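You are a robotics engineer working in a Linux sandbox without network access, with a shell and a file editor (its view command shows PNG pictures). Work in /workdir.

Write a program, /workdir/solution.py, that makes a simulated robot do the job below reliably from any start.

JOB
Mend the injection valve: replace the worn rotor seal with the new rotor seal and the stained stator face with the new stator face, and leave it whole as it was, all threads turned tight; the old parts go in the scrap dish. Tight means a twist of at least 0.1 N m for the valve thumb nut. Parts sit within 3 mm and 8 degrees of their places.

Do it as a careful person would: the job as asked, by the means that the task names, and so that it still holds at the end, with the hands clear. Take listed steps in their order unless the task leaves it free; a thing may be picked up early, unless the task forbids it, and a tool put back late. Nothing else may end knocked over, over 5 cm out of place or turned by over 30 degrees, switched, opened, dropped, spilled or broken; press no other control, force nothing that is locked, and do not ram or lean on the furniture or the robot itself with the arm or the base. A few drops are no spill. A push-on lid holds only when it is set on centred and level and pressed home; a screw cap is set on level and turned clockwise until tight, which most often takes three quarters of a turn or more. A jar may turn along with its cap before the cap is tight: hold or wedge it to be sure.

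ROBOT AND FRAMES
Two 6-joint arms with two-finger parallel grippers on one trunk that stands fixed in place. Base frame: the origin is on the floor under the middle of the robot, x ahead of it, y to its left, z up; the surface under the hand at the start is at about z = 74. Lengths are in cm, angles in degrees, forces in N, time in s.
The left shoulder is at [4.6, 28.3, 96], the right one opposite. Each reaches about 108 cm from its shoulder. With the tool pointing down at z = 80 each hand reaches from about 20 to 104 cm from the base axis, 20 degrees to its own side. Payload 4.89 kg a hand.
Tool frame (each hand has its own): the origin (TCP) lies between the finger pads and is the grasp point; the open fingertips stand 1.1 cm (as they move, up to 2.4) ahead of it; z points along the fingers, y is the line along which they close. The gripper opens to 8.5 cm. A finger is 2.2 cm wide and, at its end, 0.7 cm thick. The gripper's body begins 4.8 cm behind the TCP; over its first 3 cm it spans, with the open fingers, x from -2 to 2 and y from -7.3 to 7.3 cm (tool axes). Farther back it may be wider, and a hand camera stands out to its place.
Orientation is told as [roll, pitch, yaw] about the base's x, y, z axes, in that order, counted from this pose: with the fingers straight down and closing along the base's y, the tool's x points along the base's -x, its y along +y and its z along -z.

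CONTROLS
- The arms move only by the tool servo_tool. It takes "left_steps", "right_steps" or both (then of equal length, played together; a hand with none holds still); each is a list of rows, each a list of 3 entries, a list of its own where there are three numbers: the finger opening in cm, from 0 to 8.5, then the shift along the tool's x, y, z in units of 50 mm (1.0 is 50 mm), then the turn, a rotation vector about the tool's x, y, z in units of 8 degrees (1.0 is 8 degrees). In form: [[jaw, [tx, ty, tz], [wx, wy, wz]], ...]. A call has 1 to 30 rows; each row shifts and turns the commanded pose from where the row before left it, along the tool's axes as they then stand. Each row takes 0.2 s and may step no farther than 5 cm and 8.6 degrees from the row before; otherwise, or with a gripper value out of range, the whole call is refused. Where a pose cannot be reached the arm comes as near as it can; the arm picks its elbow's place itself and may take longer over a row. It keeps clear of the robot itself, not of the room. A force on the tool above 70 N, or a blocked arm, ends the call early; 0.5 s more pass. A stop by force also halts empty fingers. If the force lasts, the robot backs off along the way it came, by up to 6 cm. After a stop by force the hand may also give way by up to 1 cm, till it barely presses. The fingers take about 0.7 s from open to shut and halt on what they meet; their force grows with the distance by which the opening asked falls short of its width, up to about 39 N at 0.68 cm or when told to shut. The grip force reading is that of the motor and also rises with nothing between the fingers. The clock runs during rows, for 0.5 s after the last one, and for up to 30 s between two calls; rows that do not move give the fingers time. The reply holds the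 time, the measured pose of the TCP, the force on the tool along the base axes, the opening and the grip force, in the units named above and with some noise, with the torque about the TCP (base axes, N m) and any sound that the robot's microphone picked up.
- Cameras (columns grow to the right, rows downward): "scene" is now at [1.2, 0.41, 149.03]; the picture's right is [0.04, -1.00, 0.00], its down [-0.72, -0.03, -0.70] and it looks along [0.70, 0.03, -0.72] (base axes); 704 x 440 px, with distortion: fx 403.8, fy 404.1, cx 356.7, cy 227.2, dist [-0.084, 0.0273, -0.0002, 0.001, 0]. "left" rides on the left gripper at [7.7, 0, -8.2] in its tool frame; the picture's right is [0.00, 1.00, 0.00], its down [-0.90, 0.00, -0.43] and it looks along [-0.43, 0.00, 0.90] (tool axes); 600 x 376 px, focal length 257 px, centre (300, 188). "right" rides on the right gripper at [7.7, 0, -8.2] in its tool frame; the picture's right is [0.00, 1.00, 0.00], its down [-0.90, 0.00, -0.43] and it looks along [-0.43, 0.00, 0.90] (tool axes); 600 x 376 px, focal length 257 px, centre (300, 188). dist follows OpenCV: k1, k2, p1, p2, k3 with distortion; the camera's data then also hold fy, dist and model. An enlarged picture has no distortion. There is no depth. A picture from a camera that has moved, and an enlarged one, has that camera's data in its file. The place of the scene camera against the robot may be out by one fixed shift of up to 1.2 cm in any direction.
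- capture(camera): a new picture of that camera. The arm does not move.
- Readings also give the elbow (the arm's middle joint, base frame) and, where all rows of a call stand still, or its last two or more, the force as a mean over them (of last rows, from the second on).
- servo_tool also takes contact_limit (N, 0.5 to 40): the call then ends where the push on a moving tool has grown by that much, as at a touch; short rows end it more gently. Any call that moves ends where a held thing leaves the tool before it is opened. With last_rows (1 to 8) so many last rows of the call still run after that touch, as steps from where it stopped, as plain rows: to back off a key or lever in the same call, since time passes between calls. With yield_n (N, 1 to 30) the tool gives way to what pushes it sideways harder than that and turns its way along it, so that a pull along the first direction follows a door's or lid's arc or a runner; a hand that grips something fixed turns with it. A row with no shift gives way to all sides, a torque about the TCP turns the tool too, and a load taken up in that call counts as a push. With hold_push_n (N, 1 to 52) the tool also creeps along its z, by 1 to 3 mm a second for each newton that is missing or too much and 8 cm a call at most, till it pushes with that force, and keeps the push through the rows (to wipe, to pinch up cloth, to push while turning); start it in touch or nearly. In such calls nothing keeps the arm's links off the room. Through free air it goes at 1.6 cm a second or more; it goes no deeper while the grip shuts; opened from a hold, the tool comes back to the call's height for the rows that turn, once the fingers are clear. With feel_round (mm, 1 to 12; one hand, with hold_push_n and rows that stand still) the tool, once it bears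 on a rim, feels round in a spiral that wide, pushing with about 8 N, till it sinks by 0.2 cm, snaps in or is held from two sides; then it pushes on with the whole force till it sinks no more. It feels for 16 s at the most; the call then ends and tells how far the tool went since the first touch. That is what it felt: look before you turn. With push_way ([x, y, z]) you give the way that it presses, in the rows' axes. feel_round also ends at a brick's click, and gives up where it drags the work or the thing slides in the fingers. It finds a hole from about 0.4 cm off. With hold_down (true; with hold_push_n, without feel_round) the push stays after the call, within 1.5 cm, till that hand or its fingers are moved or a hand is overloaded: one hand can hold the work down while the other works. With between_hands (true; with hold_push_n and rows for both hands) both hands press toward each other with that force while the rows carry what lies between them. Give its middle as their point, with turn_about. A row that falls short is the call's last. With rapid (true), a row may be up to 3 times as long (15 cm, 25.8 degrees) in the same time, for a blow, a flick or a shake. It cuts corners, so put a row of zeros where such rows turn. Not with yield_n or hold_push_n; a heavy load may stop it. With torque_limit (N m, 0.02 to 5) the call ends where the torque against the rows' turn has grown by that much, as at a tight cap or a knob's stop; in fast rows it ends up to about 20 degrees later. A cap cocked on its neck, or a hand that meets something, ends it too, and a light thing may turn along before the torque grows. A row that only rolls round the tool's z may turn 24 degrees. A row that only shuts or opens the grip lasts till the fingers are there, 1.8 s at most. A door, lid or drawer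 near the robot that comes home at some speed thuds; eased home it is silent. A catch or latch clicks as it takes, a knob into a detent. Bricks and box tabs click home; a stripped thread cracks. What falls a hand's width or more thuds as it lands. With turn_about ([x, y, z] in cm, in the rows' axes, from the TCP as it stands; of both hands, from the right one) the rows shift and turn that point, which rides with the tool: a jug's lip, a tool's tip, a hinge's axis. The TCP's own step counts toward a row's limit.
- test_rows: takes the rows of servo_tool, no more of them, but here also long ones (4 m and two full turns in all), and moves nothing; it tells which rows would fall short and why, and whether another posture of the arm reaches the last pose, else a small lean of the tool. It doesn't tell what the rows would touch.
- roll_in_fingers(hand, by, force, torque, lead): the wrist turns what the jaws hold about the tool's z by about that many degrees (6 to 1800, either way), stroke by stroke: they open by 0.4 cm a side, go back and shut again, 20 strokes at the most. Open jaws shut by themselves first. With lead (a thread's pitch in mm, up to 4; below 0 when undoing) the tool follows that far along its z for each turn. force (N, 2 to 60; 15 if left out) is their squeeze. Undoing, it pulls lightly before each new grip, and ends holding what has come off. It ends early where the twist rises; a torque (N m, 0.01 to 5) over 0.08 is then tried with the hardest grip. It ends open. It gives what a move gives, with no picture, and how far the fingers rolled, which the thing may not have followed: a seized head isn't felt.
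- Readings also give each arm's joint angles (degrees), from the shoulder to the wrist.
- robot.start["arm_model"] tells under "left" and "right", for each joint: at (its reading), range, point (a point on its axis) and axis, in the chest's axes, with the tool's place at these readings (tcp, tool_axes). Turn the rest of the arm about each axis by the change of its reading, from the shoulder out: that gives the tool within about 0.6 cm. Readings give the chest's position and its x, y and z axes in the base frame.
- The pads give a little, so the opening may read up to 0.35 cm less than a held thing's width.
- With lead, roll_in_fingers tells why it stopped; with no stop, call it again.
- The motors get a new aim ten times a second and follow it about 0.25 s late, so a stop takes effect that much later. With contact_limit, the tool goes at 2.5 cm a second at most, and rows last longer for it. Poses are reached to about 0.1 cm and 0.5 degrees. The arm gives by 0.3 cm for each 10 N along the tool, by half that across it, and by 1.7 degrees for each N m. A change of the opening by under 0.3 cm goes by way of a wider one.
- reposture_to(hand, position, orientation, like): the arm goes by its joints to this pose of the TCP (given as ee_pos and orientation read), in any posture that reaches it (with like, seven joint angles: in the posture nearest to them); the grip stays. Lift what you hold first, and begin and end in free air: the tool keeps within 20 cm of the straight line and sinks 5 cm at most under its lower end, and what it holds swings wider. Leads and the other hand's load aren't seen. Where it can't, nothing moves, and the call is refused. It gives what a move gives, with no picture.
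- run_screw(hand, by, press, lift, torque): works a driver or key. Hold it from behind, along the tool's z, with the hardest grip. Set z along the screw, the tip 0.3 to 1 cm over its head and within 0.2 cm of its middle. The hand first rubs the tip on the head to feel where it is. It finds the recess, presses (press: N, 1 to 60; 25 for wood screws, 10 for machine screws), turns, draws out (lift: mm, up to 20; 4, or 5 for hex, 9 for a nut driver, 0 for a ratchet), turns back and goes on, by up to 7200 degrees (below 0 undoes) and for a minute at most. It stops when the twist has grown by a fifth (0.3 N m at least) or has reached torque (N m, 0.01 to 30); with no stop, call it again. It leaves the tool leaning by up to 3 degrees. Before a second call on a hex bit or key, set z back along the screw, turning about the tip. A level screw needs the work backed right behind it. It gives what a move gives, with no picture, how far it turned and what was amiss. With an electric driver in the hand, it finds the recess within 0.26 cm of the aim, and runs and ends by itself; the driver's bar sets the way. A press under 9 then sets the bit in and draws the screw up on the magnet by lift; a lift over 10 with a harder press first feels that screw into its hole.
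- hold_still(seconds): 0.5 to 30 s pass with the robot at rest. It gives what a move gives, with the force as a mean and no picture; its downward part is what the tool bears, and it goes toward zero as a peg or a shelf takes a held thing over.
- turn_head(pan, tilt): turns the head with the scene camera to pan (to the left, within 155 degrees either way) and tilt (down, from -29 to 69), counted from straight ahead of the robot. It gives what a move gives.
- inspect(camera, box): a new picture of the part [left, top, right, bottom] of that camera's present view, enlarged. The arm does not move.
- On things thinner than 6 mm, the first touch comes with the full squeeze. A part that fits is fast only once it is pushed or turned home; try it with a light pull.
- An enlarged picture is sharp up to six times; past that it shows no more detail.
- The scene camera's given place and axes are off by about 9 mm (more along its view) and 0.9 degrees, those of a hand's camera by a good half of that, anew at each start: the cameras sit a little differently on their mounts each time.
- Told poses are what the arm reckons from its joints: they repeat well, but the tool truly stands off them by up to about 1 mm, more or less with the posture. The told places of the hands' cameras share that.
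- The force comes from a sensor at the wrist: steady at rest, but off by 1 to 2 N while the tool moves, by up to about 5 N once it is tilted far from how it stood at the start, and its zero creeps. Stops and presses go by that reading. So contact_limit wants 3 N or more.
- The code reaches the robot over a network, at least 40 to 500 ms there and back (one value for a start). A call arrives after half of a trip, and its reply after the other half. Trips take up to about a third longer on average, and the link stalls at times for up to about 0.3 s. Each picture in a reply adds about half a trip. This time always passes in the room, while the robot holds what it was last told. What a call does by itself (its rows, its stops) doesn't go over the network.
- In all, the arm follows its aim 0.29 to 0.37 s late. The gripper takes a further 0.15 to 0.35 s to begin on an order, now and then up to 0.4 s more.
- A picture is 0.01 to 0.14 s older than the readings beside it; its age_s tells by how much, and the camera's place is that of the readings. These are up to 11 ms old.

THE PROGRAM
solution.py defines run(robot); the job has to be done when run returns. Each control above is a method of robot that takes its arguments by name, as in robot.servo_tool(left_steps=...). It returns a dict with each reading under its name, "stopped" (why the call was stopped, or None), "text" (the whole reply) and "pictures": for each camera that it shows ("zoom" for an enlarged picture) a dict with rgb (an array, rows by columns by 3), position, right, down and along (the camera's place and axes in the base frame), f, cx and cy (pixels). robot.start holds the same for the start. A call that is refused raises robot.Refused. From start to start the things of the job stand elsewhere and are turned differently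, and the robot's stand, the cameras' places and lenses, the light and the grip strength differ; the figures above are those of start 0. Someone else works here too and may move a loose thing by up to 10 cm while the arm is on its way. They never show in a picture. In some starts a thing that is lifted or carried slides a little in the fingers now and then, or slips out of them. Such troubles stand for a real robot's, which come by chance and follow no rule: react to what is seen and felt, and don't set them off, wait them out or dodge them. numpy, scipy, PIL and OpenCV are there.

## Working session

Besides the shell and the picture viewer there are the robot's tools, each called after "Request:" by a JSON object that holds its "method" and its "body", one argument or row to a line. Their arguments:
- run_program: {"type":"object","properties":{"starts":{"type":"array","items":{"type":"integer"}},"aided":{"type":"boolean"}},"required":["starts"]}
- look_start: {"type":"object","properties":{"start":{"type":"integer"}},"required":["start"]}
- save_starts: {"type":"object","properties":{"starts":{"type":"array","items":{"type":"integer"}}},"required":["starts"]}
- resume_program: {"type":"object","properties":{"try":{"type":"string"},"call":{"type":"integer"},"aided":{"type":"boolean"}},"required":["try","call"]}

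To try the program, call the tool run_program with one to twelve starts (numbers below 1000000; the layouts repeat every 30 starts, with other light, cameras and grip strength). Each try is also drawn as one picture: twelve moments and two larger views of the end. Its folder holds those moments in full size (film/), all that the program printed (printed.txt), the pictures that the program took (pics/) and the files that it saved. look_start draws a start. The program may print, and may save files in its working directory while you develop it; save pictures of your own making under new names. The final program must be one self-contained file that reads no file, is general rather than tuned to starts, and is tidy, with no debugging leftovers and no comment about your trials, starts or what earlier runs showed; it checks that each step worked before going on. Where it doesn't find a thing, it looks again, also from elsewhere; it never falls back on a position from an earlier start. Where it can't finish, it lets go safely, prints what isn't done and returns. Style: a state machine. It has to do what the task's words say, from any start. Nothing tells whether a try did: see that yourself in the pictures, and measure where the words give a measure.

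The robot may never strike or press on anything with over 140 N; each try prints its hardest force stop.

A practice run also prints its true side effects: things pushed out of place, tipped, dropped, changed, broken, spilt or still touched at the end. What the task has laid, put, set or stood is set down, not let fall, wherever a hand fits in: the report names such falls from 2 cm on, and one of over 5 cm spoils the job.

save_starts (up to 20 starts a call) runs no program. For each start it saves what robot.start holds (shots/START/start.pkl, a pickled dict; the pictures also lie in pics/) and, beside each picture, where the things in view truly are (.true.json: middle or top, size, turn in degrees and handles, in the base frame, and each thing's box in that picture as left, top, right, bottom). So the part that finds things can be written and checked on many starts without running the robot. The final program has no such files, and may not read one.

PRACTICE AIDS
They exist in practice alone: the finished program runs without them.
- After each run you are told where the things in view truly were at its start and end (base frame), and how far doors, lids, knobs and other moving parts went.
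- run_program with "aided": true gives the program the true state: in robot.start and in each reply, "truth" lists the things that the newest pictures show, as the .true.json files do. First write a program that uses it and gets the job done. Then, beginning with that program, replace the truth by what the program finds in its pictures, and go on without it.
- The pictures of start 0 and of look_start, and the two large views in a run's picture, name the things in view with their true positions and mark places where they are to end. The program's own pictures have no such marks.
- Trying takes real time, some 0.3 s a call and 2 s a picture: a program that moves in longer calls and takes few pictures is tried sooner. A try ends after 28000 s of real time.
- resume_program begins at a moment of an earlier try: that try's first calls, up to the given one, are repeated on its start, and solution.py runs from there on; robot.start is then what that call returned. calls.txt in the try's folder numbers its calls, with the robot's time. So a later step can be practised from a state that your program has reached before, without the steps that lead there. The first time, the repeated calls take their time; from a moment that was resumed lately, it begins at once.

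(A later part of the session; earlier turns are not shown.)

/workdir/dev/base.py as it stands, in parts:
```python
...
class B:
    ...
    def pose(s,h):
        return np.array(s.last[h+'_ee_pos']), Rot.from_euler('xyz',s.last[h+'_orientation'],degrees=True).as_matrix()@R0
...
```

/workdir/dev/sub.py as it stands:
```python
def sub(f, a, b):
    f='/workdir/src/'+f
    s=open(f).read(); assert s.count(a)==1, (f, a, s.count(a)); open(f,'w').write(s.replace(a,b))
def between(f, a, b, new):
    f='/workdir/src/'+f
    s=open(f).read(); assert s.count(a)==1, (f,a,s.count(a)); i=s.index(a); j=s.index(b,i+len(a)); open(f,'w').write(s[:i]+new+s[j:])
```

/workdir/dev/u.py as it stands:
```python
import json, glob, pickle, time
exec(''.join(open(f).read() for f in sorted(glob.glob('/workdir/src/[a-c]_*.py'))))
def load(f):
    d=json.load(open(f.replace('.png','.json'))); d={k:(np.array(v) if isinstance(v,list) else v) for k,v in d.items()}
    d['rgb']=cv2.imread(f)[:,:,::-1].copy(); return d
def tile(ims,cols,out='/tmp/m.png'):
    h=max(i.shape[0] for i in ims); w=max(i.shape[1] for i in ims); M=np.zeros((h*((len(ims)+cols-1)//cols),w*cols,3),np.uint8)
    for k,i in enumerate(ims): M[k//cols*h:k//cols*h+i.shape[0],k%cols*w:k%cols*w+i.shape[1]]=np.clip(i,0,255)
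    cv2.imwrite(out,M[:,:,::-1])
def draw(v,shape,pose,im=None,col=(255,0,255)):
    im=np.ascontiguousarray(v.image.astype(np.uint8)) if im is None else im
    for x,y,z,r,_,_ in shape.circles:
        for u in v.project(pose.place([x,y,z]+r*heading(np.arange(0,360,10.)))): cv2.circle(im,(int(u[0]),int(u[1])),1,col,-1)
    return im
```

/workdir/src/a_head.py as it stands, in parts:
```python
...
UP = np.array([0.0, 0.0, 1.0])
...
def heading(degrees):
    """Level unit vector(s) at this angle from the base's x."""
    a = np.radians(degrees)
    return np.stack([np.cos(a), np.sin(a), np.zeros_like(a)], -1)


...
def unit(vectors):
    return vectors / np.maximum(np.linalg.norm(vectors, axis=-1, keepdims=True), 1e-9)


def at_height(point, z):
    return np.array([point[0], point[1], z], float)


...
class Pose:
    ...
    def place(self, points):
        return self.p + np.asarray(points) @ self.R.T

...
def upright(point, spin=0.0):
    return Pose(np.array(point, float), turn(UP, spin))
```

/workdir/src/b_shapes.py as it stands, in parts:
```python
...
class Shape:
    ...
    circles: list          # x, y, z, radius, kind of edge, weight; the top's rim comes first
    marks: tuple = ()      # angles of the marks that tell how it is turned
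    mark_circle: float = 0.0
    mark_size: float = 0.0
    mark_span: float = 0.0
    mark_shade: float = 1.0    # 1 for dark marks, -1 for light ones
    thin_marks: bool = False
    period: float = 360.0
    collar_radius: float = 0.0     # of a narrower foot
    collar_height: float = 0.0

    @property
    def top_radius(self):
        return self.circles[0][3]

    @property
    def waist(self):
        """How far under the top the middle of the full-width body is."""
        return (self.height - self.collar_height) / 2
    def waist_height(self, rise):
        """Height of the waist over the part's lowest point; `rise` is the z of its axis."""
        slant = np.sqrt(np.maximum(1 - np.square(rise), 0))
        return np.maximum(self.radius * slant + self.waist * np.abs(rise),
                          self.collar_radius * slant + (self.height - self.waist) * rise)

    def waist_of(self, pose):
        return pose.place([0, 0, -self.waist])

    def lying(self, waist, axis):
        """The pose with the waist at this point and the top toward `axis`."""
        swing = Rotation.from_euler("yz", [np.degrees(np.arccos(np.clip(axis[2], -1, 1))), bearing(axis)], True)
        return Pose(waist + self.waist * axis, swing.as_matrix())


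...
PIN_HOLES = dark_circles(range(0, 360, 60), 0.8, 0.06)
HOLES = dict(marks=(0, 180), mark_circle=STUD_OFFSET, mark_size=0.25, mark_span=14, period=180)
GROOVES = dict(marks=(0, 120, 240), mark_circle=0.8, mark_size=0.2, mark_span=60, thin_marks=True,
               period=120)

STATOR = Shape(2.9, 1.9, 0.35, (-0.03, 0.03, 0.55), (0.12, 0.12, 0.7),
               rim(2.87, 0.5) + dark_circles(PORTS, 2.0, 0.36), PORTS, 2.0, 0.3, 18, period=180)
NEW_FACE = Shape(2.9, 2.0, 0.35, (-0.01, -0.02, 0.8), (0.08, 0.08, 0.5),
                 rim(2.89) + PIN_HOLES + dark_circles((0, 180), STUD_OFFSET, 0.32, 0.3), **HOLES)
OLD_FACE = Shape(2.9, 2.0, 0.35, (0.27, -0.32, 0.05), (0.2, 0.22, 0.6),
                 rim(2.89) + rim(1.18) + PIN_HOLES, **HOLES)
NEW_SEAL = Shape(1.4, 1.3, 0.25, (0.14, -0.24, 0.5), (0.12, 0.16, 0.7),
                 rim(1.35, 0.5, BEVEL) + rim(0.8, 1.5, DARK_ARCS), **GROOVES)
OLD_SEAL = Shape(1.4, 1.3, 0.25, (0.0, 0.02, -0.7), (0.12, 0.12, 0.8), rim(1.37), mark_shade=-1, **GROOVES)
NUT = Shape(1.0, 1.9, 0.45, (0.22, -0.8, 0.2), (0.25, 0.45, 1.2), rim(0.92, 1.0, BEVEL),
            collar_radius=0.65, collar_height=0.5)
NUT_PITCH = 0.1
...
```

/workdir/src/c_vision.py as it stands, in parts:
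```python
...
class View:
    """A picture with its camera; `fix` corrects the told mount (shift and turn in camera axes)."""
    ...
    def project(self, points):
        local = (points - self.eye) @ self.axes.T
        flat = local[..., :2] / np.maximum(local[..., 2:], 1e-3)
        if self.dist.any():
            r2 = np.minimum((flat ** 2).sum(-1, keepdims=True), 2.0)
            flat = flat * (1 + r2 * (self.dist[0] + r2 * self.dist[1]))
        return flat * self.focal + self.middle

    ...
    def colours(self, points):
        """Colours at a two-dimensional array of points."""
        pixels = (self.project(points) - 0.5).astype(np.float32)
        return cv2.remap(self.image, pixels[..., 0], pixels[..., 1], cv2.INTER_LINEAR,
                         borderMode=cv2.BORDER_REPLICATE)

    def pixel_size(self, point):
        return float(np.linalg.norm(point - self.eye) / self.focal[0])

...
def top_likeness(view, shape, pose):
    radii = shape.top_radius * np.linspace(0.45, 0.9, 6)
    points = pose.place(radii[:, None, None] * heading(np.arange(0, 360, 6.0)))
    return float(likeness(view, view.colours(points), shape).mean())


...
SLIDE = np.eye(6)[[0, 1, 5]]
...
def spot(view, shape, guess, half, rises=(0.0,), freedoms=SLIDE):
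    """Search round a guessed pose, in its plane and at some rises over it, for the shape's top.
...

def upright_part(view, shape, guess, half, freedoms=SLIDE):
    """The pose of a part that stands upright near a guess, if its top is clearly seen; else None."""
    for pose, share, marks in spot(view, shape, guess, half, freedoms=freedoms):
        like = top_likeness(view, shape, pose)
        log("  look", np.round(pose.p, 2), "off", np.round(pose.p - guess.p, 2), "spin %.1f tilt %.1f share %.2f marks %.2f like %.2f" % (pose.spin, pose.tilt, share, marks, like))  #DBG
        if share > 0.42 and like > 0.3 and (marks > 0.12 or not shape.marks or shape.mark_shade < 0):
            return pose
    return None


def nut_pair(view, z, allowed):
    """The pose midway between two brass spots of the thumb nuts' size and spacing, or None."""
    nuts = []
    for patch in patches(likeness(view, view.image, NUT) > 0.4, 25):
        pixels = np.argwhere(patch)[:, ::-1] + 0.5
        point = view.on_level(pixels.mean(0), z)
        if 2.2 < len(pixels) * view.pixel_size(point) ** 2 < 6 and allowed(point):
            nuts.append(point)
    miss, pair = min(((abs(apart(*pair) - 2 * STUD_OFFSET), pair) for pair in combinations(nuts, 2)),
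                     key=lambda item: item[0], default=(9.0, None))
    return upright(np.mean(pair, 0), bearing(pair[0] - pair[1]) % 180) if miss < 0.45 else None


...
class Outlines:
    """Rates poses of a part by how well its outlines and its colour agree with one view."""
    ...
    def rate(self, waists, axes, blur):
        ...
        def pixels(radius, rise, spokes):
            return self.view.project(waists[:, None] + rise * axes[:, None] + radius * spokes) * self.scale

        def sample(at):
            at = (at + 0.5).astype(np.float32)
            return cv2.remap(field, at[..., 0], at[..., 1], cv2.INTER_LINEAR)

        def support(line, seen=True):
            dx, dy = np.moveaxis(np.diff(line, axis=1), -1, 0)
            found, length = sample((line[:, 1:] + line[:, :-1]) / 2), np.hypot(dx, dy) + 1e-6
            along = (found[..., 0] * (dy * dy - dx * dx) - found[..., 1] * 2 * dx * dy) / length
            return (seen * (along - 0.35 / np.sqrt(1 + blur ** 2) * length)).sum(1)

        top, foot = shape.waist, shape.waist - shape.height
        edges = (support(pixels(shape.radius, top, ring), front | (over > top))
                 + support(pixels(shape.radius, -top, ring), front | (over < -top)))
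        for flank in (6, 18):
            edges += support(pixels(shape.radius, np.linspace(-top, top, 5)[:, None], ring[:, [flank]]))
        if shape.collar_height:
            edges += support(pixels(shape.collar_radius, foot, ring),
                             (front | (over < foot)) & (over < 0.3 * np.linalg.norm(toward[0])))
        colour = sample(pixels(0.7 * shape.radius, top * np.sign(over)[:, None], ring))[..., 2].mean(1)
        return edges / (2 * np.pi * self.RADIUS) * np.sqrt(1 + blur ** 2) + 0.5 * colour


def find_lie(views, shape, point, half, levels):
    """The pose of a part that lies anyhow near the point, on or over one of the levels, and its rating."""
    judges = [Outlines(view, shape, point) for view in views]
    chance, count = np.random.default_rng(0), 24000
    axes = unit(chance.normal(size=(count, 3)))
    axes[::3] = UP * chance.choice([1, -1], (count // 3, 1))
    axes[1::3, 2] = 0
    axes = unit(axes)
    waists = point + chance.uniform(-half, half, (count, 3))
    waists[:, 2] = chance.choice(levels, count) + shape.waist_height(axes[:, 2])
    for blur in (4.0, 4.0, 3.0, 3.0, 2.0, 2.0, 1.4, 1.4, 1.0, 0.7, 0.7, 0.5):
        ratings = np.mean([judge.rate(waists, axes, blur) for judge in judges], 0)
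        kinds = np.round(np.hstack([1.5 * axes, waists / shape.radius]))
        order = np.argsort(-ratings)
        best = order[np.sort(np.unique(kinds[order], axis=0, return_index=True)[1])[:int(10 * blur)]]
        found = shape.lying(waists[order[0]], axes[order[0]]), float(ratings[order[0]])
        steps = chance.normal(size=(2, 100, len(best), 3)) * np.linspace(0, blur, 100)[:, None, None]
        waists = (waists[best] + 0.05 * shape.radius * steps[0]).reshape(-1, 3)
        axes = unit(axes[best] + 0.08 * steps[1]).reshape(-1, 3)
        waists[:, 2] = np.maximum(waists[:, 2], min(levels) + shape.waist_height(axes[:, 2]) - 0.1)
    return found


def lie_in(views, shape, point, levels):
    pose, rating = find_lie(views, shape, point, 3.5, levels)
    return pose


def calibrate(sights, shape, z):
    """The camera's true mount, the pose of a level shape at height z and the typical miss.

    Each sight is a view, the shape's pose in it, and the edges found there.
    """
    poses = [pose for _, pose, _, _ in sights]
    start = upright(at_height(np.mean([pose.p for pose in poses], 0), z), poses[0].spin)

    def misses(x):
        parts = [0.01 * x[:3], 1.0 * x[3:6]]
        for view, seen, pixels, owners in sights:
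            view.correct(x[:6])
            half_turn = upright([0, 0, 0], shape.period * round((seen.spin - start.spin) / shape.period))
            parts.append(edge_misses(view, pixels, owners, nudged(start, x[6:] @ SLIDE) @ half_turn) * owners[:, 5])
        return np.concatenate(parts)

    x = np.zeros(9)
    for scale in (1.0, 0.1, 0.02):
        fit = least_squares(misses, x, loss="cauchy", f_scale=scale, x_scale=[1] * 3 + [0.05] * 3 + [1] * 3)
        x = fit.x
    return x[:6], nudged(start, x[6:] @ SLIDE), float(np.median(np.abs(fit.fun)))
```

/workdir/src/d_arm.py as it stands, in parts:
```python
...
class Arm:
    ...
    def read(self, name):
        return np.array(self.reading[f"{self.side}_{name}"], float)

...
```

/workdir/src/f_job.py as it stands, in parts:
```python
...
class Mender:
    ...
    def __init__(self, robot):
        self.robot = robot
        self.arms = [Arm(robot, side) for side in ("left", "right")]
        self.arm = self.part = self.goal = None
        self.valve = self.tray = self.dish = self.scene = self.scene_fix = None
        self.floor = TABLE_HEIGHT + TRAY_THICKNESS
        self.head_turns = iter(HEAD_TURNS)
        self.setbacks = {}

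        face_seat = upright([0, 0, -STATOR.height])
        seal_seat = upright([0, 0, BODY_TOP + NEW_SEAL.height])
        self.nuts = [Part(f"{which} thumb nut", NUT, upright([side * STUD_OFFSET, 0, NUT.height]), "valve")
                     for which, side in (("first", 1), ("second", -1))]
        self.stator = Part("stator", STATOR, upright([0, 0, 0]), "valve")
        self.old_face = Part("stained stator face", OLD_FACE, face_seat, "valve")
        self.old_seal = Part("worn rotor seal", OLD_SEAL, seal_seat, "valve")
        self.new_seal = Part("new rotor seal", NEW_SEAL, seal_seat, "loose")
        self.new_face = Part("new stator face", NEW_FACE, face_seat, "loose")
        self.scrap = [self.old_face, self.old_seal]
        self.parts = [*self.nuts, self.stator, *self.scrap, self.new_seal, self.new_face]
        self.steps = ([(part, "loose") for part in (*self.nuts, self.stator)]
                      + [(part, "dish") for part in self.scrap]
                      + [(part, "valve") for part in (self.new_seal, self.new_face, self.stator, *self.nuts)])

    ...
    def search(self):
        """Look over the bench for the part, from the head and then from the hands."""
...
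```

```bash
cd /workdir; nproc; cat > dev/lie_test.py <<'E'
exec(open('/workdir/dev/u.py').read())
import sys, multiprocessing as mp
def log(*a): pass
SH={'new rotor seal':NEW_SEAL,'new stator face':NEW_FACE,'stator':STATOR,'stained stator face':OLD_FACE,'worn rotor seal':OLD_SEAL}
def one(f):
    cv2.setNumThreads(1)
    d=pickle.load(open(f,'rb')); shape=SH.get(d['name'],NUT); t=d['truth']
    if not t: return None
    views=[View(p,d['fix']) for p in d['pics']]
    t0=time.time(); pose,r=FIND(views,shape,d); dt=time.time()-t0
    if pose is None: return f,'%s %-8s NONE true tilt %d r %.2f'%(f[5:].replace('_start','/'),d['name'][:8],t['tilt'],r),None,True
    c=pose.p-shape.height/2*pose.R[:,2]; e=c-t['centre']
    te=abs(pose.tilt-t['tilt'])
    if shape is not NUT and (not SIGN or 60<t['tilt']<120): te=min(te,abs(180-pose.tilt-t['tilt']))
    ims=[]
    for v in views[:2]:
        im=np.ascontiguousarray(v.image.astype(np.uint8))
        for rad,z in ((shape.radius,0),(shape.radius,-2*shape.waist),(shape.collar_radius,-shape.height)):
            if rad: cv2.polylines(im,[v.project(pose.place(rad*heading(np.arange(0,360,10.))+z*UP)).astype(np.int32)],True,(255,0,255) if z==0 else (0,255,0),1)
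        cc=v.project(np.array(t['centre'])); rr=int((shape.radius*1.3+1.2)/v.pixel_size(d['guess']))
        ims.append(cv2.resize(cv2.getRectSubPix(im,(2*rr,2*rr),tuple(cc)),(200,200),interpolation=cv2.INTER_AREA))
    bad=np.linalg.norm(e)>0.35 or te>9
    im=np.vstack(ims); cv2.putText(im,f[5:].replace('_start','/'),(2,12),0,0.45,(255,255,0),1)
    return f,'%s %-8s err %s tilt %.0f/%d r %.2f n%d %.1fs'%(f[5:].replace('_start','/'),d['name'][:8],np.round(e,1),pose.tilt,t['tilt'],r,len(views),dt),im,bad
SIGN=False
def FIND(views,shape,d): return find_lie(views,shape,d['guess'],3.5,d['levels'])
if len(sys.argv)>1:
    SIGN=True
    def FIND(views,shape,d): return lie_in(views,shape,d['guess'],d['levels']),0
if __name__=='__main__':
    fs=sorted(glob.glob('runs/01[56]_*/s*.pkl'))
    res=[r for r in mp.Pool().map(one,fs) if r]
    for f,l,im,bad in res:
        if bad: print(l)
    good=[l for f,l,im,bad in res if not bad]
    print(len(good),'good of',len(res)); print(sorted(float(l.split(' r ')[1][:4]) for l in good)); print(good[0])
    ims=[im for f,l,im,bad in res if bad and im is not None][:18]
    if ims: tile(ims,9)
E
python3 dev/lie_test.py
```

```text
2
015/12/s04.pkl second t err [ 0.2 -0.1  0.2] tilt 172/86 r 1.07 n3 1.8s
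015/12/s05.pkl stator   err [ 0.1 -0.1  0.4] tilt 1/180 r 1.52 n3 1.1s
015/2/s04.pkl second t err [-0.  -0.1  0.2] tilt 151/86 r 0.93 n3 2.0s
015/4/s04.pkl second t err [-0.  -0.1  0.4] tilt 93/86 r 0.92 n3 1.5s
016/0/s03.pkl first th err [ 0.1  0.  -0. ] tilt 167/86 r 0.90 n3 2.4s
016/1/s04.pkl second t err [0.1 0.  0.1] tilt 162/86 r 1.01 n3 1.7s
016/13/s04.pkl second t err [ 0.7 -3.6 -0.1] tilt 1/86 r 1.50 n3 1.7s
016/13/s05.pkl stator   err [-0.1  0.3  0. ] tilt 128/90 r 0.83 n2 0.9s
016/14/s04.pkl second t err [ 0.3  0.1 -0. ] tilt 173/86 r 0.99 n3 1.5s
016/3/s03.pkl first th err [0.1 0.1 0.6] tilt 177/0 r 1.50 n3 1.7s
016/3/s04.pkl second t err [0.1 0.1 0.6] tilt 179/0 r 1.42 n3 1.5s
016/3/s05.pkl stator   err [0.2 0.1 0.4] tilt 2/0 r 1.48 n3 1.4s
016/5/s03.pkl first th err [0.1 0.  0.6] tilt 178/0 r 1.48 n3 1.4s
016/5/s04.pkl second t err [-1.9  0.  -0.1] tilt 2/86 r 1.41 n3 1.4s
016/5/s05.pkl stator   err [ 0.1  0.1 -0.3] tilt 16/67 r 0.71 n2 0.7s
016/6/s03.pkl first th err [0.1 0.1 0.6] tilt 178/0 r 1.47 n3 1.5s
016/6/s04.pkl second t err [0.2 0.1 0.6] tilt 178/0 r 1.49 n2 1.0s
016/6/s05.pkl stator   err [0.1 0.  0.4] tilt 2/180 r 1.53 n3 1.0s
016/9/s03.pkl first th err [0.  0.1 0.6] tilt 178/0 r 1.54 n3 1.4s
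016/9/s04.pkl second t err [ 0.1  0.2 -0. ] tilt 178/86 r 0.99 n3 1.5s
016/9/s07.pkl worn rot err [-0.1  0.1  0. ] tilt 171/0 r 1.26 n3 1.1s
52 good of 73
[0.81, 1.03, 1.09, 1.33, 1.33, 1.33, 1.35, 1.36, 1.37, 1.37, 1.41, 1.42, 1.43, 1.43, 1.44, 1.45, 1.46, 1.47, 1.47, 1.47, 1.48, 1.48, 1.49, 1.49, 1.49, 1.5, 1.5, 1.5, 1.53, 1.53, 1.55, 1.56, 1.57, 1.57, 1.58, 1.58, 1.58, 1.58, 1.59, 1.6, 1.6, 1.61, 1.61, 1.61, 1.62, 1.62, 1.62, 1.62, 1.77, 1.78, 1.8, 1.82]
015/12/s01.pkl new roto err [ 0.1 -0.1  0. ] tilt 178/180 r 1.62 n3 1.4s
```

```bash
cd /workdir; python3 - <<'E'
exec(open('/workdir/dev/sub.py').read())
f='b_shapes.py'
sub(f,'''    collar_radius: float = 0.0     # of a narrower foot
    collar_height: float = 0.0
''','''    bore: float = 0.0              # radius of the hollow in its underside
    collar_radius: float = 0.0     # of a narrower foot
    collar_height: float = 0.0
    knurled: bool = False
''')
sub(f,"mark_span=14, period=180)","mark_span=14, period=180, bore=1.45)")
sub(f,"               period=120)","               period=120, bore=0.43)")
sub(f,"            collar_radius=0.65, collar_height=0.5)","            bore=0.33, collar_radius=0.65, collar_height=0.5, knurled=True)")
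f='c_vision.py'
between(f,"        for flank in (6, 18):","        colour = sample(",'''        for flank in (6, 18, 4, 20, 2, 22, 0) if shape.knurled else (6, 18):
            edges += support(pixels(shape.radius, np.linspace(-top, top, 5)[:, None], ring[:, [flank]]))
        if shape.bore:
            edges += support(pixels(shape.bore, foot, ring), over < foot)
        if shape.collar_height:
            edges += support(pixels(shape.collar_radius, foot, ring),
                             (front | (over < foot)) & (over < 0.3 * np.linalg.norm(toward[0])))
''')
sub(f,'''        colour = sample(pixels(0.7 * shape.radius, top * np.sign(over)[:, None], ring))[..., 2].mean(1)
''','''        colour = sample(pixels(0.7 * shape.radius, top * np.sign(over)[:, None], ring))[..., 2].mean(1)
        if shape.collar_height:
            colour += 0.5 * sample(pixels(0.5 * shape.collar_radius, foot + 0.2, ring))[..., 2].mean(1) - 0.5
''')
between(f,"def find_lie(","def calibrate(",'''def find_lie(views, shape, point, levels, allowed):
    """The best rated pose of a part that lies anyhow near the point, on or over one of the levels.

    Many poses are tried; the best of each kind are varied, in ever smaller steps on ever sharper pictures.
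    """
    judges = [Outlines(view, shape, point) for view in views]
    chance, count = np.random.default_rng(0), 30000
    axes = unit(chance.normal(size=(count, 3)))
    axes[::3] = UP * chance.choice([1, -1], (count // 3, 1))
    axes[1::3, 2] = 0
    axes = unit(axes)
    waists = point + chance.uniform(-3.5, 3.5, (count, 3))
    waists[:, 2] = chance.choice(levels, count) + shape.waist_height(axes[:, 2])
    for blur in (4.0, 4.0, 3.0, 3.0, 2.0, 2.0, 1.4, 1.4, 1.0, 0.7, 0.7, 0.5):
        ratings = np.mean([judge.rate(waists, axes, blur) for judge in judges], 0) - 9 * ~allowed(waists)
        order = np.argsort(-ratings)
        kinds = np.round(np.hstack([1.5 * axes, waists / shape.radius]))[order]
        best = order[np.sort(np.unique(kinds, axis=0, return_index=True)[1])[:int(16 * blur)]]
        found = shape.lying(waists[order[0]], axes[order[0]]), float(ratings[order[0]])
        steps = chance.normal(size=(2, 100, len(best), 3)) * np.linspace(0, blur, 100)[:, None, None]
        waists = (waists[best] + 0.05 * shape.radius * steps[0]).reshape(-1, 3)
        axes = unit(axes[best] + 0.08 * steps[1]).reshape(-1, 3)
        waists[:, 2] = np.maximum(waists[:, 2], min(levels) + shape.waist_height(axes[:, 2]) - 0.1)
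    return found


def lie_in(views, shape, point, levels, allowed):
    """The pose of a part near the point, upright or not, or None if the views do not show it."""
    pose, rating = find_lie(views, shape, point, levels, allowed)
    log("  lie", np.round(shape.waist_of(pose), 2), np.round(pose.R[:, 2], 2), "rating %.2f" % rating)  #DBG
    if rating < 0.75:
        return None
    if abs(pose.R[2, 2]) < np.cos(np.radians(12)):
        return pose
    waist = shape.waist_of(pose)
    level = min(levels, key=lambda z: abs(z + shape.waist_height(1.0) - waist[2]))
    if abs(level + shape.height / 2 - waist[2]) > 0.75:
        level = waist[2] - shape.waist_height(1.0)
    for view in views:
        pose = upright_part(view, shape, upright(at_height(waist, level + shape.height)), 0.5)
        if pose:
            return pose
    return shape.lying(at_height(waist, level + shape.waist), -UP)


''')
between(f,"def upright_part(","def nut_pair(",'''def shows_bore(view, shape, pose):
    """Whether the middle of what is taken for the part's top is a dark hollow."""
    radii = shape.bore * np.array([0.4, 0.6, 0.8, 1.3, 1.4, 1.5])
    light = np.log(view.colours(pose.place(radii[:, None, None] * heading(np.arange(0, 360, 15.0)))).mean(2) + 5)
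    log("  bore %.2f" % (light[3:].mean() - light[:3].mean()))  #DBG
    return light[3:].mean() - light[:3].mean() > 0.15


def upright_part(view, shape, guess, half, freedoms=SLIDE):
    """The pose of a part that stands upright near a guess, if its top is clearly seen; else None."""
    for pose, share, marks in spot(view, shape, guess, half, freedoms=freedoms):
        like = top_likeness(view, shape, pose)
        log("  look", np.round(pose.p, 2), "off", np.round(pose.p - guess.p, 2), "spin %.1f tilt %.1f share %.2f marks %.2f like %.2f" % (pose.spin, pose.tilt, share, marks, like))  #DBG
        if share > shape.least_share and like > 0.3 and marks >= shape.least_marks:
            return None if shows_bore(view, shape, pose) else pose
    return None


''')
f='b_shapes.py'
sub(f,"    knurled: bool = False\n","    knurled: bool = False\n    least_share: float = 0.5       # of its circles, and darkness of its marks, for it to count as seen\n    least_marks: float = -1.0\n")
E
python3 - <<'E'
import re,glob,collections,numpy as np
st=collections.defaultdict(list)
for f in glob.glob('/workdir/runs/01[456]_*/log.txt'):
    cur=None;prev=False
    for l in open(f):
        if l.startswith('STATE'): cur=' '.join(l.split()[2:-1]).replace('first ','').replace('second ','')
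        m=re.search(r'look .*share ([\d.]+) marks ([-\d.]+) like ([\d.]+)',l)
        if m and not prev: st[cur].append([float(x) for x in m.groups()])
        prev=bool(m)
for k,v in st.items():
    v=np.array(v); print(k,len(v),'share',np.sort(v[:,0])[:6],'marks',np.sort(v[:,1])[:6],'like',np.sort(v[:,2])[:6])
E
sed -i "s/return find_lie(views,shape,d\['guess'\],3.5,d\['levels'\])/return find_lie(views,shape,d['guess'],d['levels'],ok(d))/; s/d\['levels'\]),0/d['levels'],ok(d)),0/; s/^SIGN=False/SIGN=False\ndef ok(d): return lambda w: np.linalg.norm((w-d['truth']['centre'])[:,:2],axis=1)<(1.4 if 'nut' in d['name'] else 99)/" dev/lie_test.py; python3 dev/lie_test.py
```

```text
new rotor seal 43 share [0.53 0.53 0.6  0.6  0.6  0.62] marks [0.31 0.31 0.34 0.34 0.4  0.42] like [0.81 0.81 0.84 0.84 0.84 0.85]
new stator face 46 share [0.   0.   0.   0.11 0.76 0.8 ] marks [0.04 0.05 0.05 0.18 0.26 0.27] like [0.   0.   0.   0.   0.73 0.8 ]
thumb nut 66 share [0.71 0.74 0.74 0.79 0.79 0.82] marks [0. 0. 0. 0. 0. 0.] like [0.93 0.94 0.95 0.95 0.97 0.98]
stator 42 share [0.88 0.95 0.99 0.99 0.99 0.99] marks [0.35 0.35 0.35 0.35 0.36 0.36] like [0.6  0.85 0.86 0.86 0.87 0.87]
stained stator face 27 share [0.96 0.96 0.96 0.96 0.96 0.96] marks [0.21 0.27 0.29 0.29 0.3  0.3 ] like [0.23 0.26 0.33 0.6  0.66 0.71]
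worn rotor seal 24 share [0.59 0.59 0.61 0.61 0.63 0.63] marks [0.08 0.08 0.09 0.09 0.09 0.1 ] like [0.53 0.57 0.59 0.63 0.68 0.72]
015/12/s05.pkl stator   err [ 0.1 -0.1  0.4] tilt 178/180 r 1.52 n3 1.5s
016/13/s05.pkl stator   err [-0.1  0.3  0. ] tilt 127/90 r 0.83 n2 1.0s
016/3/s05.pkl stator   err [0.2 0.1 0.4] tilt 178/0 r 1.48 n3 1.4s
016/5/s05.pkl stator   err [ 0.1  0.1 -0.3] tilt 164/67 r 0.70 n2 1.0s
016/6/s05.pkl stator   err [0.1 0.1 0.5] tilt 2/180 r 1.53 n3 1.3s
016/9/s07.pkl worn rot err [-0.1  0.1  0. ] tilt 9/0 r 1.26 n3 1.7s
67 good of 73
[0.86, 1.06, 1.12, 1.15, 1.17, 1.28, 1.29, 1.31, 1.31, 1.33, 1.35, 1.35, 1.36, 1.37, 1.37, 1.37, 1.39, 1.39, 1.39, 1.4, 1.4, 1.41, 1.41, 1.41, 1.43, 1.43, 1.45, 1.47, 1.47, 1.48, 1.48, 1.49, 1.53, 1.55, 1.56, 1.57, 1.58, 1.58, 1.58, 1.59, 1.6, 1.61, 1.61, 1.62, 1.62, 1.65, 1.65, 1.66, 1.72, 1.74, 1.75, 1.75, 1.75, 1.78, 1.78, 1.8, 1.81, 1.82, 1.82, 1.83, 1.83, 1.84, 1.85, 1.85, 1.9, 1.92, 1.94]
015/12/s01.pkl new roto err [ 0.1 -0.1 -0. ] tilt 178/180 r 1.83 n3 2.0s
```

```bash
cd /workdir && wc -l src/*.py && cat build.sh && cat src/a_head.py src/b_shapes.py src/b_zdebug.py
```

```text
   74 src/a_head.py
  113 src/b_shapes.py
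   14 src/b_zdebug.py
  427 src/c_vision.py
  287 src/d_arm.py
   58 src/e_room.py
  916 src/f_job.py
 1889 total
#!/bin/bash
# ./build.sh [clean]
cd /workdir
if [ "$1" = clean ]; then cat src/*.py | grep -v '#DBG' | python3 -c "
import sys,re
s=sys.stdin.read()
s=re.sub(r'pictured\(((?:self\.)?robot\.\w+\([^()]*\))\)',r'\1',s)
sys.stdout.write(s)" > solution.py; else cat src/*.py > solution.py; fi
python3 -c "import ast;ast.parse(open('solution.py').read())" && wc -l solution.py
"""Mend the injection valve: take it apart, swap rotor seal and stator face, build it up again.

Lengths are in cm, angles in degrees, forces in N, all in the robot's base frame.
"""
from contextlib import suppress
from dataclasses import dataclass, field
from itertools import combinations, product

import cv2
import numpy as np
from scipy.optimize import least_squares
from scipy.spatial.transform import Rotation

UP = np.array([0.0, 0.0, 1.0])


def turn(axis, degrees):
    return Rotation.from_rotvec(np.radians(degrees) * np.asarray(axis, float)).as_matrix()


def heading(degrees):
    """Level unit vector(s) at this angle from the base's x."""
    a = np.radians(degrees)
    return np.stack([np.cos(a), np.sin(a), np.zeros_like(a)], -1)


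def bearing(vector):
    return float(np.degrees(np.arctan2(vector[1], vector[0])))


def wrap(degrees, period=360.0):
    return (degrees + period / 2) % period - period / 2


def unit(vectors):
    return vectors / np.maximum(np.linalg.norm(vectors, axis=-1, keepdims=True), 1e-9)


def at_height(point, z):
    return np.array([point[0], point[1], z], float)


def apart(a, b):
    """Level distance between two points."""
    return float(np.hypot(a[0] - b[0], a[1] - b[1]))


@dataclass
class Pose:
    p: np.ndarray
    R: np.ndarray

    def __matmul__(self, other):
        return Pose(self.p + self.R @ other.p, self.R @ other.R)

    def inverse(self):
        return Pose(-self.R.T @ self.p, self.R.T)

    def place(self, points):
        return self.p + np.asarray(points) @ self.R.T

    @property
    def spin(self):
        return bearing(self.R[:, 0])

    @property
    def tilt(self):
        return float(np.degrees(np.arccos(np.clip(self.R[2, 2], -1, 1))))


def upright(point, spin=0.0):
    return Pose(np.array(point, float), turn(UP, spin))


# ---------------------------------------------------------------- the parts

@dataclass
class Shape:
    """A round part. Its frame is the middle of its top, z up, x through the stud holes."""
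    radius: float
    height: float
    finger_gap: float      # from its foot up to the fingertips that hold it
    colour: tuple          # of its top: log R/G, log B/G, log brightness over the tray's
    spread: tuple          # how far each of these may be out
    circles: list          # x, y, z, radius, kind of edge, weight; the top's rim comes first
    marks: tuple = ()      # angles of the marks that tell how it is turned
    mark_circle: float = 0.0
    mark_size: float = 0.0
    mark_span: float = 0.0
    mark_shade: float = 1.0    # 1 for dark marks, -1 for light ones
    thin_marks: bool = False
    period: float = 360.0
    bore: float = 0.0              # radius of the hollow in its underside
    collar_radius: float = 0.0     # of a narrower foot
    collar_height: float = 0.0
    knurled: bool = False
    least_share: float = 0.5       # of its circles, and darkness of its marks, for it to count as seen
    least_marks: float = -1.0

    @property
    def top_radius(self):
        return self.circles[0][3]

    @property
    def waist(self):
        """How far under the top the middle of the full-width body is."""
        return (self.height - self.collar_height) / 2

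    def waist_height(self, rise):
        """Height of the waist over the part's lowest point; `rise` is the z of its axis."""
        slant = np.sqrt(np.maximum(1 - np.square(rise), 0))
        return np.maximum(self.radius * slant + self.waist * np.abs(rise),
                          self.collar_radius * slant + (self.height - self.waist) * rise)

    def waist_of(self, pose):
        return pose.place([0, 0, -self.waist])

    def lying(self, waist, axis):
        """The pose with the waist at this point and the top toward `axis`."""
        swing = Rotation.from_euler("yz", [np.degrees(np.arccos(np.clip(axis[2], -1, 1))), bearing(axis)], True)
        return Pose(waist + self.waist * axis, swing.as_matrix())


EDGE, BEVEL, DARK_SPOT, DARK_ARCS = range(4)


def rim(radius, weight=1.0, kind=EDGE):
    return [(0, 0, 0, radius, kind, weight)]


def dark_circles(angles, distance, radius, weight=1.0):
    return [(*(distance * heading(a)), radius, DARK_SPOT, weight) for a in angles]


STUD_OFFSET = 2.1
PORTS = (60, 90, 120, 240, 270, 300)
PIN_HOLES = dark_circles(range(0, 360, 60), 0.8, 0.06)
HOLES = dict(marks=(0, 180), mark_circle=STUD_OFFSET, mark_size=0.25, mark_span=14, period=180, bore=1.45)
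GROOVES = dict(marks=(0, 120, 240), mark_circle=0.8, mark_size=0.2, mark_span=60, thin_marks=True,
               period=120, bore=0.43)

STATOR = Shape(2.9, 1.9, 0.35, (-0.03, 0.03, 0.55), (0.12, 0.12, 0.7),
               rim(2.87, 0.5) + dark_circles(PORTS, 2.0, 0.36), PORTS, 2.0, 0.3, 18, period=180)
NEW_FACE = Shape(2.9, 2.0, 0.35, (-0.01, -0.02, 0.8), (0.08, 0.08, 0.5),
                 rim(2.89) + PIN_HOLES + dark_circles((0, 180), STUD_OFFSET, 0.32, 0.3), **HOLES)
OLD_FACE = Shape(2.9, 2.0, 0.35, (0.27, -0.32, 0.05), (0.2, 0.22, 0.6),
                 rim(2.89) + rim(1.18) + PIN_HOLES, **HOLES)
NEW_SEAL = Shape(1.4, 1.3, 0.25, (0.14, -0.24, 0.5), (0.12, 0.16, 0.7),
                 rim(1.35, 0.5, BEVEL) + rim(0.8, 1.5, DARK_ARCS), **GROOVES)
OLD_SEAL = Shape(1.4, 1.3, 0.25, (0.0, 0.02, -0.7), (0.12, 0.12, 0.8), rim(1.37), mark_shade=-1, **GROOVES)
NUT = Shape(1.0, 1.9, 0.45, (0.22, -0.8, 0.2), (0.25, 0.45, 1.2), rim(0.92, 1.0, BEVEL),
            bore=0.33, collar_radius=0.65, collar_height=0.5, knurled=True)
NUT_PITCH = 0.1
NUT_THREAD = 0.6       # how far over its seat a nut rests before it is turned

# Heights over the stator's top in the assembled valve.
STUD_TIP = 1.4
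BODY_TOP = -3.9
PEG_TIP = -3.1
COLLAR_TOP = -7.0
PLATE_TOP = -9.3
TRAY_FLOOR = -10.9

TABLE_HEIGHT = 74.0
TRAY_THICKNESS = 0.6
TRAY_SIZE = (70.0, 32.0)
PLATE_SIZE = (15.0, 11.0)
DISH_SIZE = (15.0, 11.0)
DISH_FLOOR = 0.4
DISH_RIM = 2.4


@dataclass
class Part:
    name: str
    shape: Shape
    seat: Pose             # its place in the valve's frame
    where: str             # "valve", "hand", "loose", "lost" or "dish"
    pose: Pose = None      # where it was last known to be
    grip: Pose = None      # its pose in the tool's frame while it is held
    bad_yaws: list = field(default_factory=list)    # at which the fingers met something beside it
    rechecked: bool = False

    def untried(self, yaw):
        return all(abs(wrap(yaw - bad, 180)) > 20 for bad in self.bad_yaws)


_LOG = []  #DBG
_TRUTH = {}  #DBG
def log(*a):  #DBG
    with open("log.txt", "a") as f: f.write(" ".join(str(x) for x in a) + "\n")  #DBG
def trace(arm, rows, limits):  #DBG
    r, s = arm.reading, arm.side  #DBG
    extra = [l[:150] for l in r["text"].split("\n") if not l.startswith(("left_", "right_", "chest", "head", "time", "left joints", "right joints"))]  #DBG
    log("    .%s t%.0f n%d %s" % (s[0], r["time"], len(rows), "".join(k[0] + str(v) for k, v in limits.items())), r[s + "_ee_pos"], r[s + "_orientation"], "e", np.round(arm.tool.p - arm.aim.p, 2), "F", r[s + "_contact_force"], "Mz", r[s + "_moment"][2], "w", r[s + "_grip_width"], *extra)  #DBG
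def pictured(r):  #DBG
    for t in r.get("truth", []):  #DBG
        if "centre" in t and ("seal" in t["name"] or "stator" in t["name"] or "nut" in t["name"]):  #DBG
            line = "%s %s %s %s" % (t["name"], t["centre"], t["yaw"], t["tilt"])  #DBG
            if line not in _LOG: _LOG.append(line); log("      TRUE", line)  #DBG
    return r  #DBG
```

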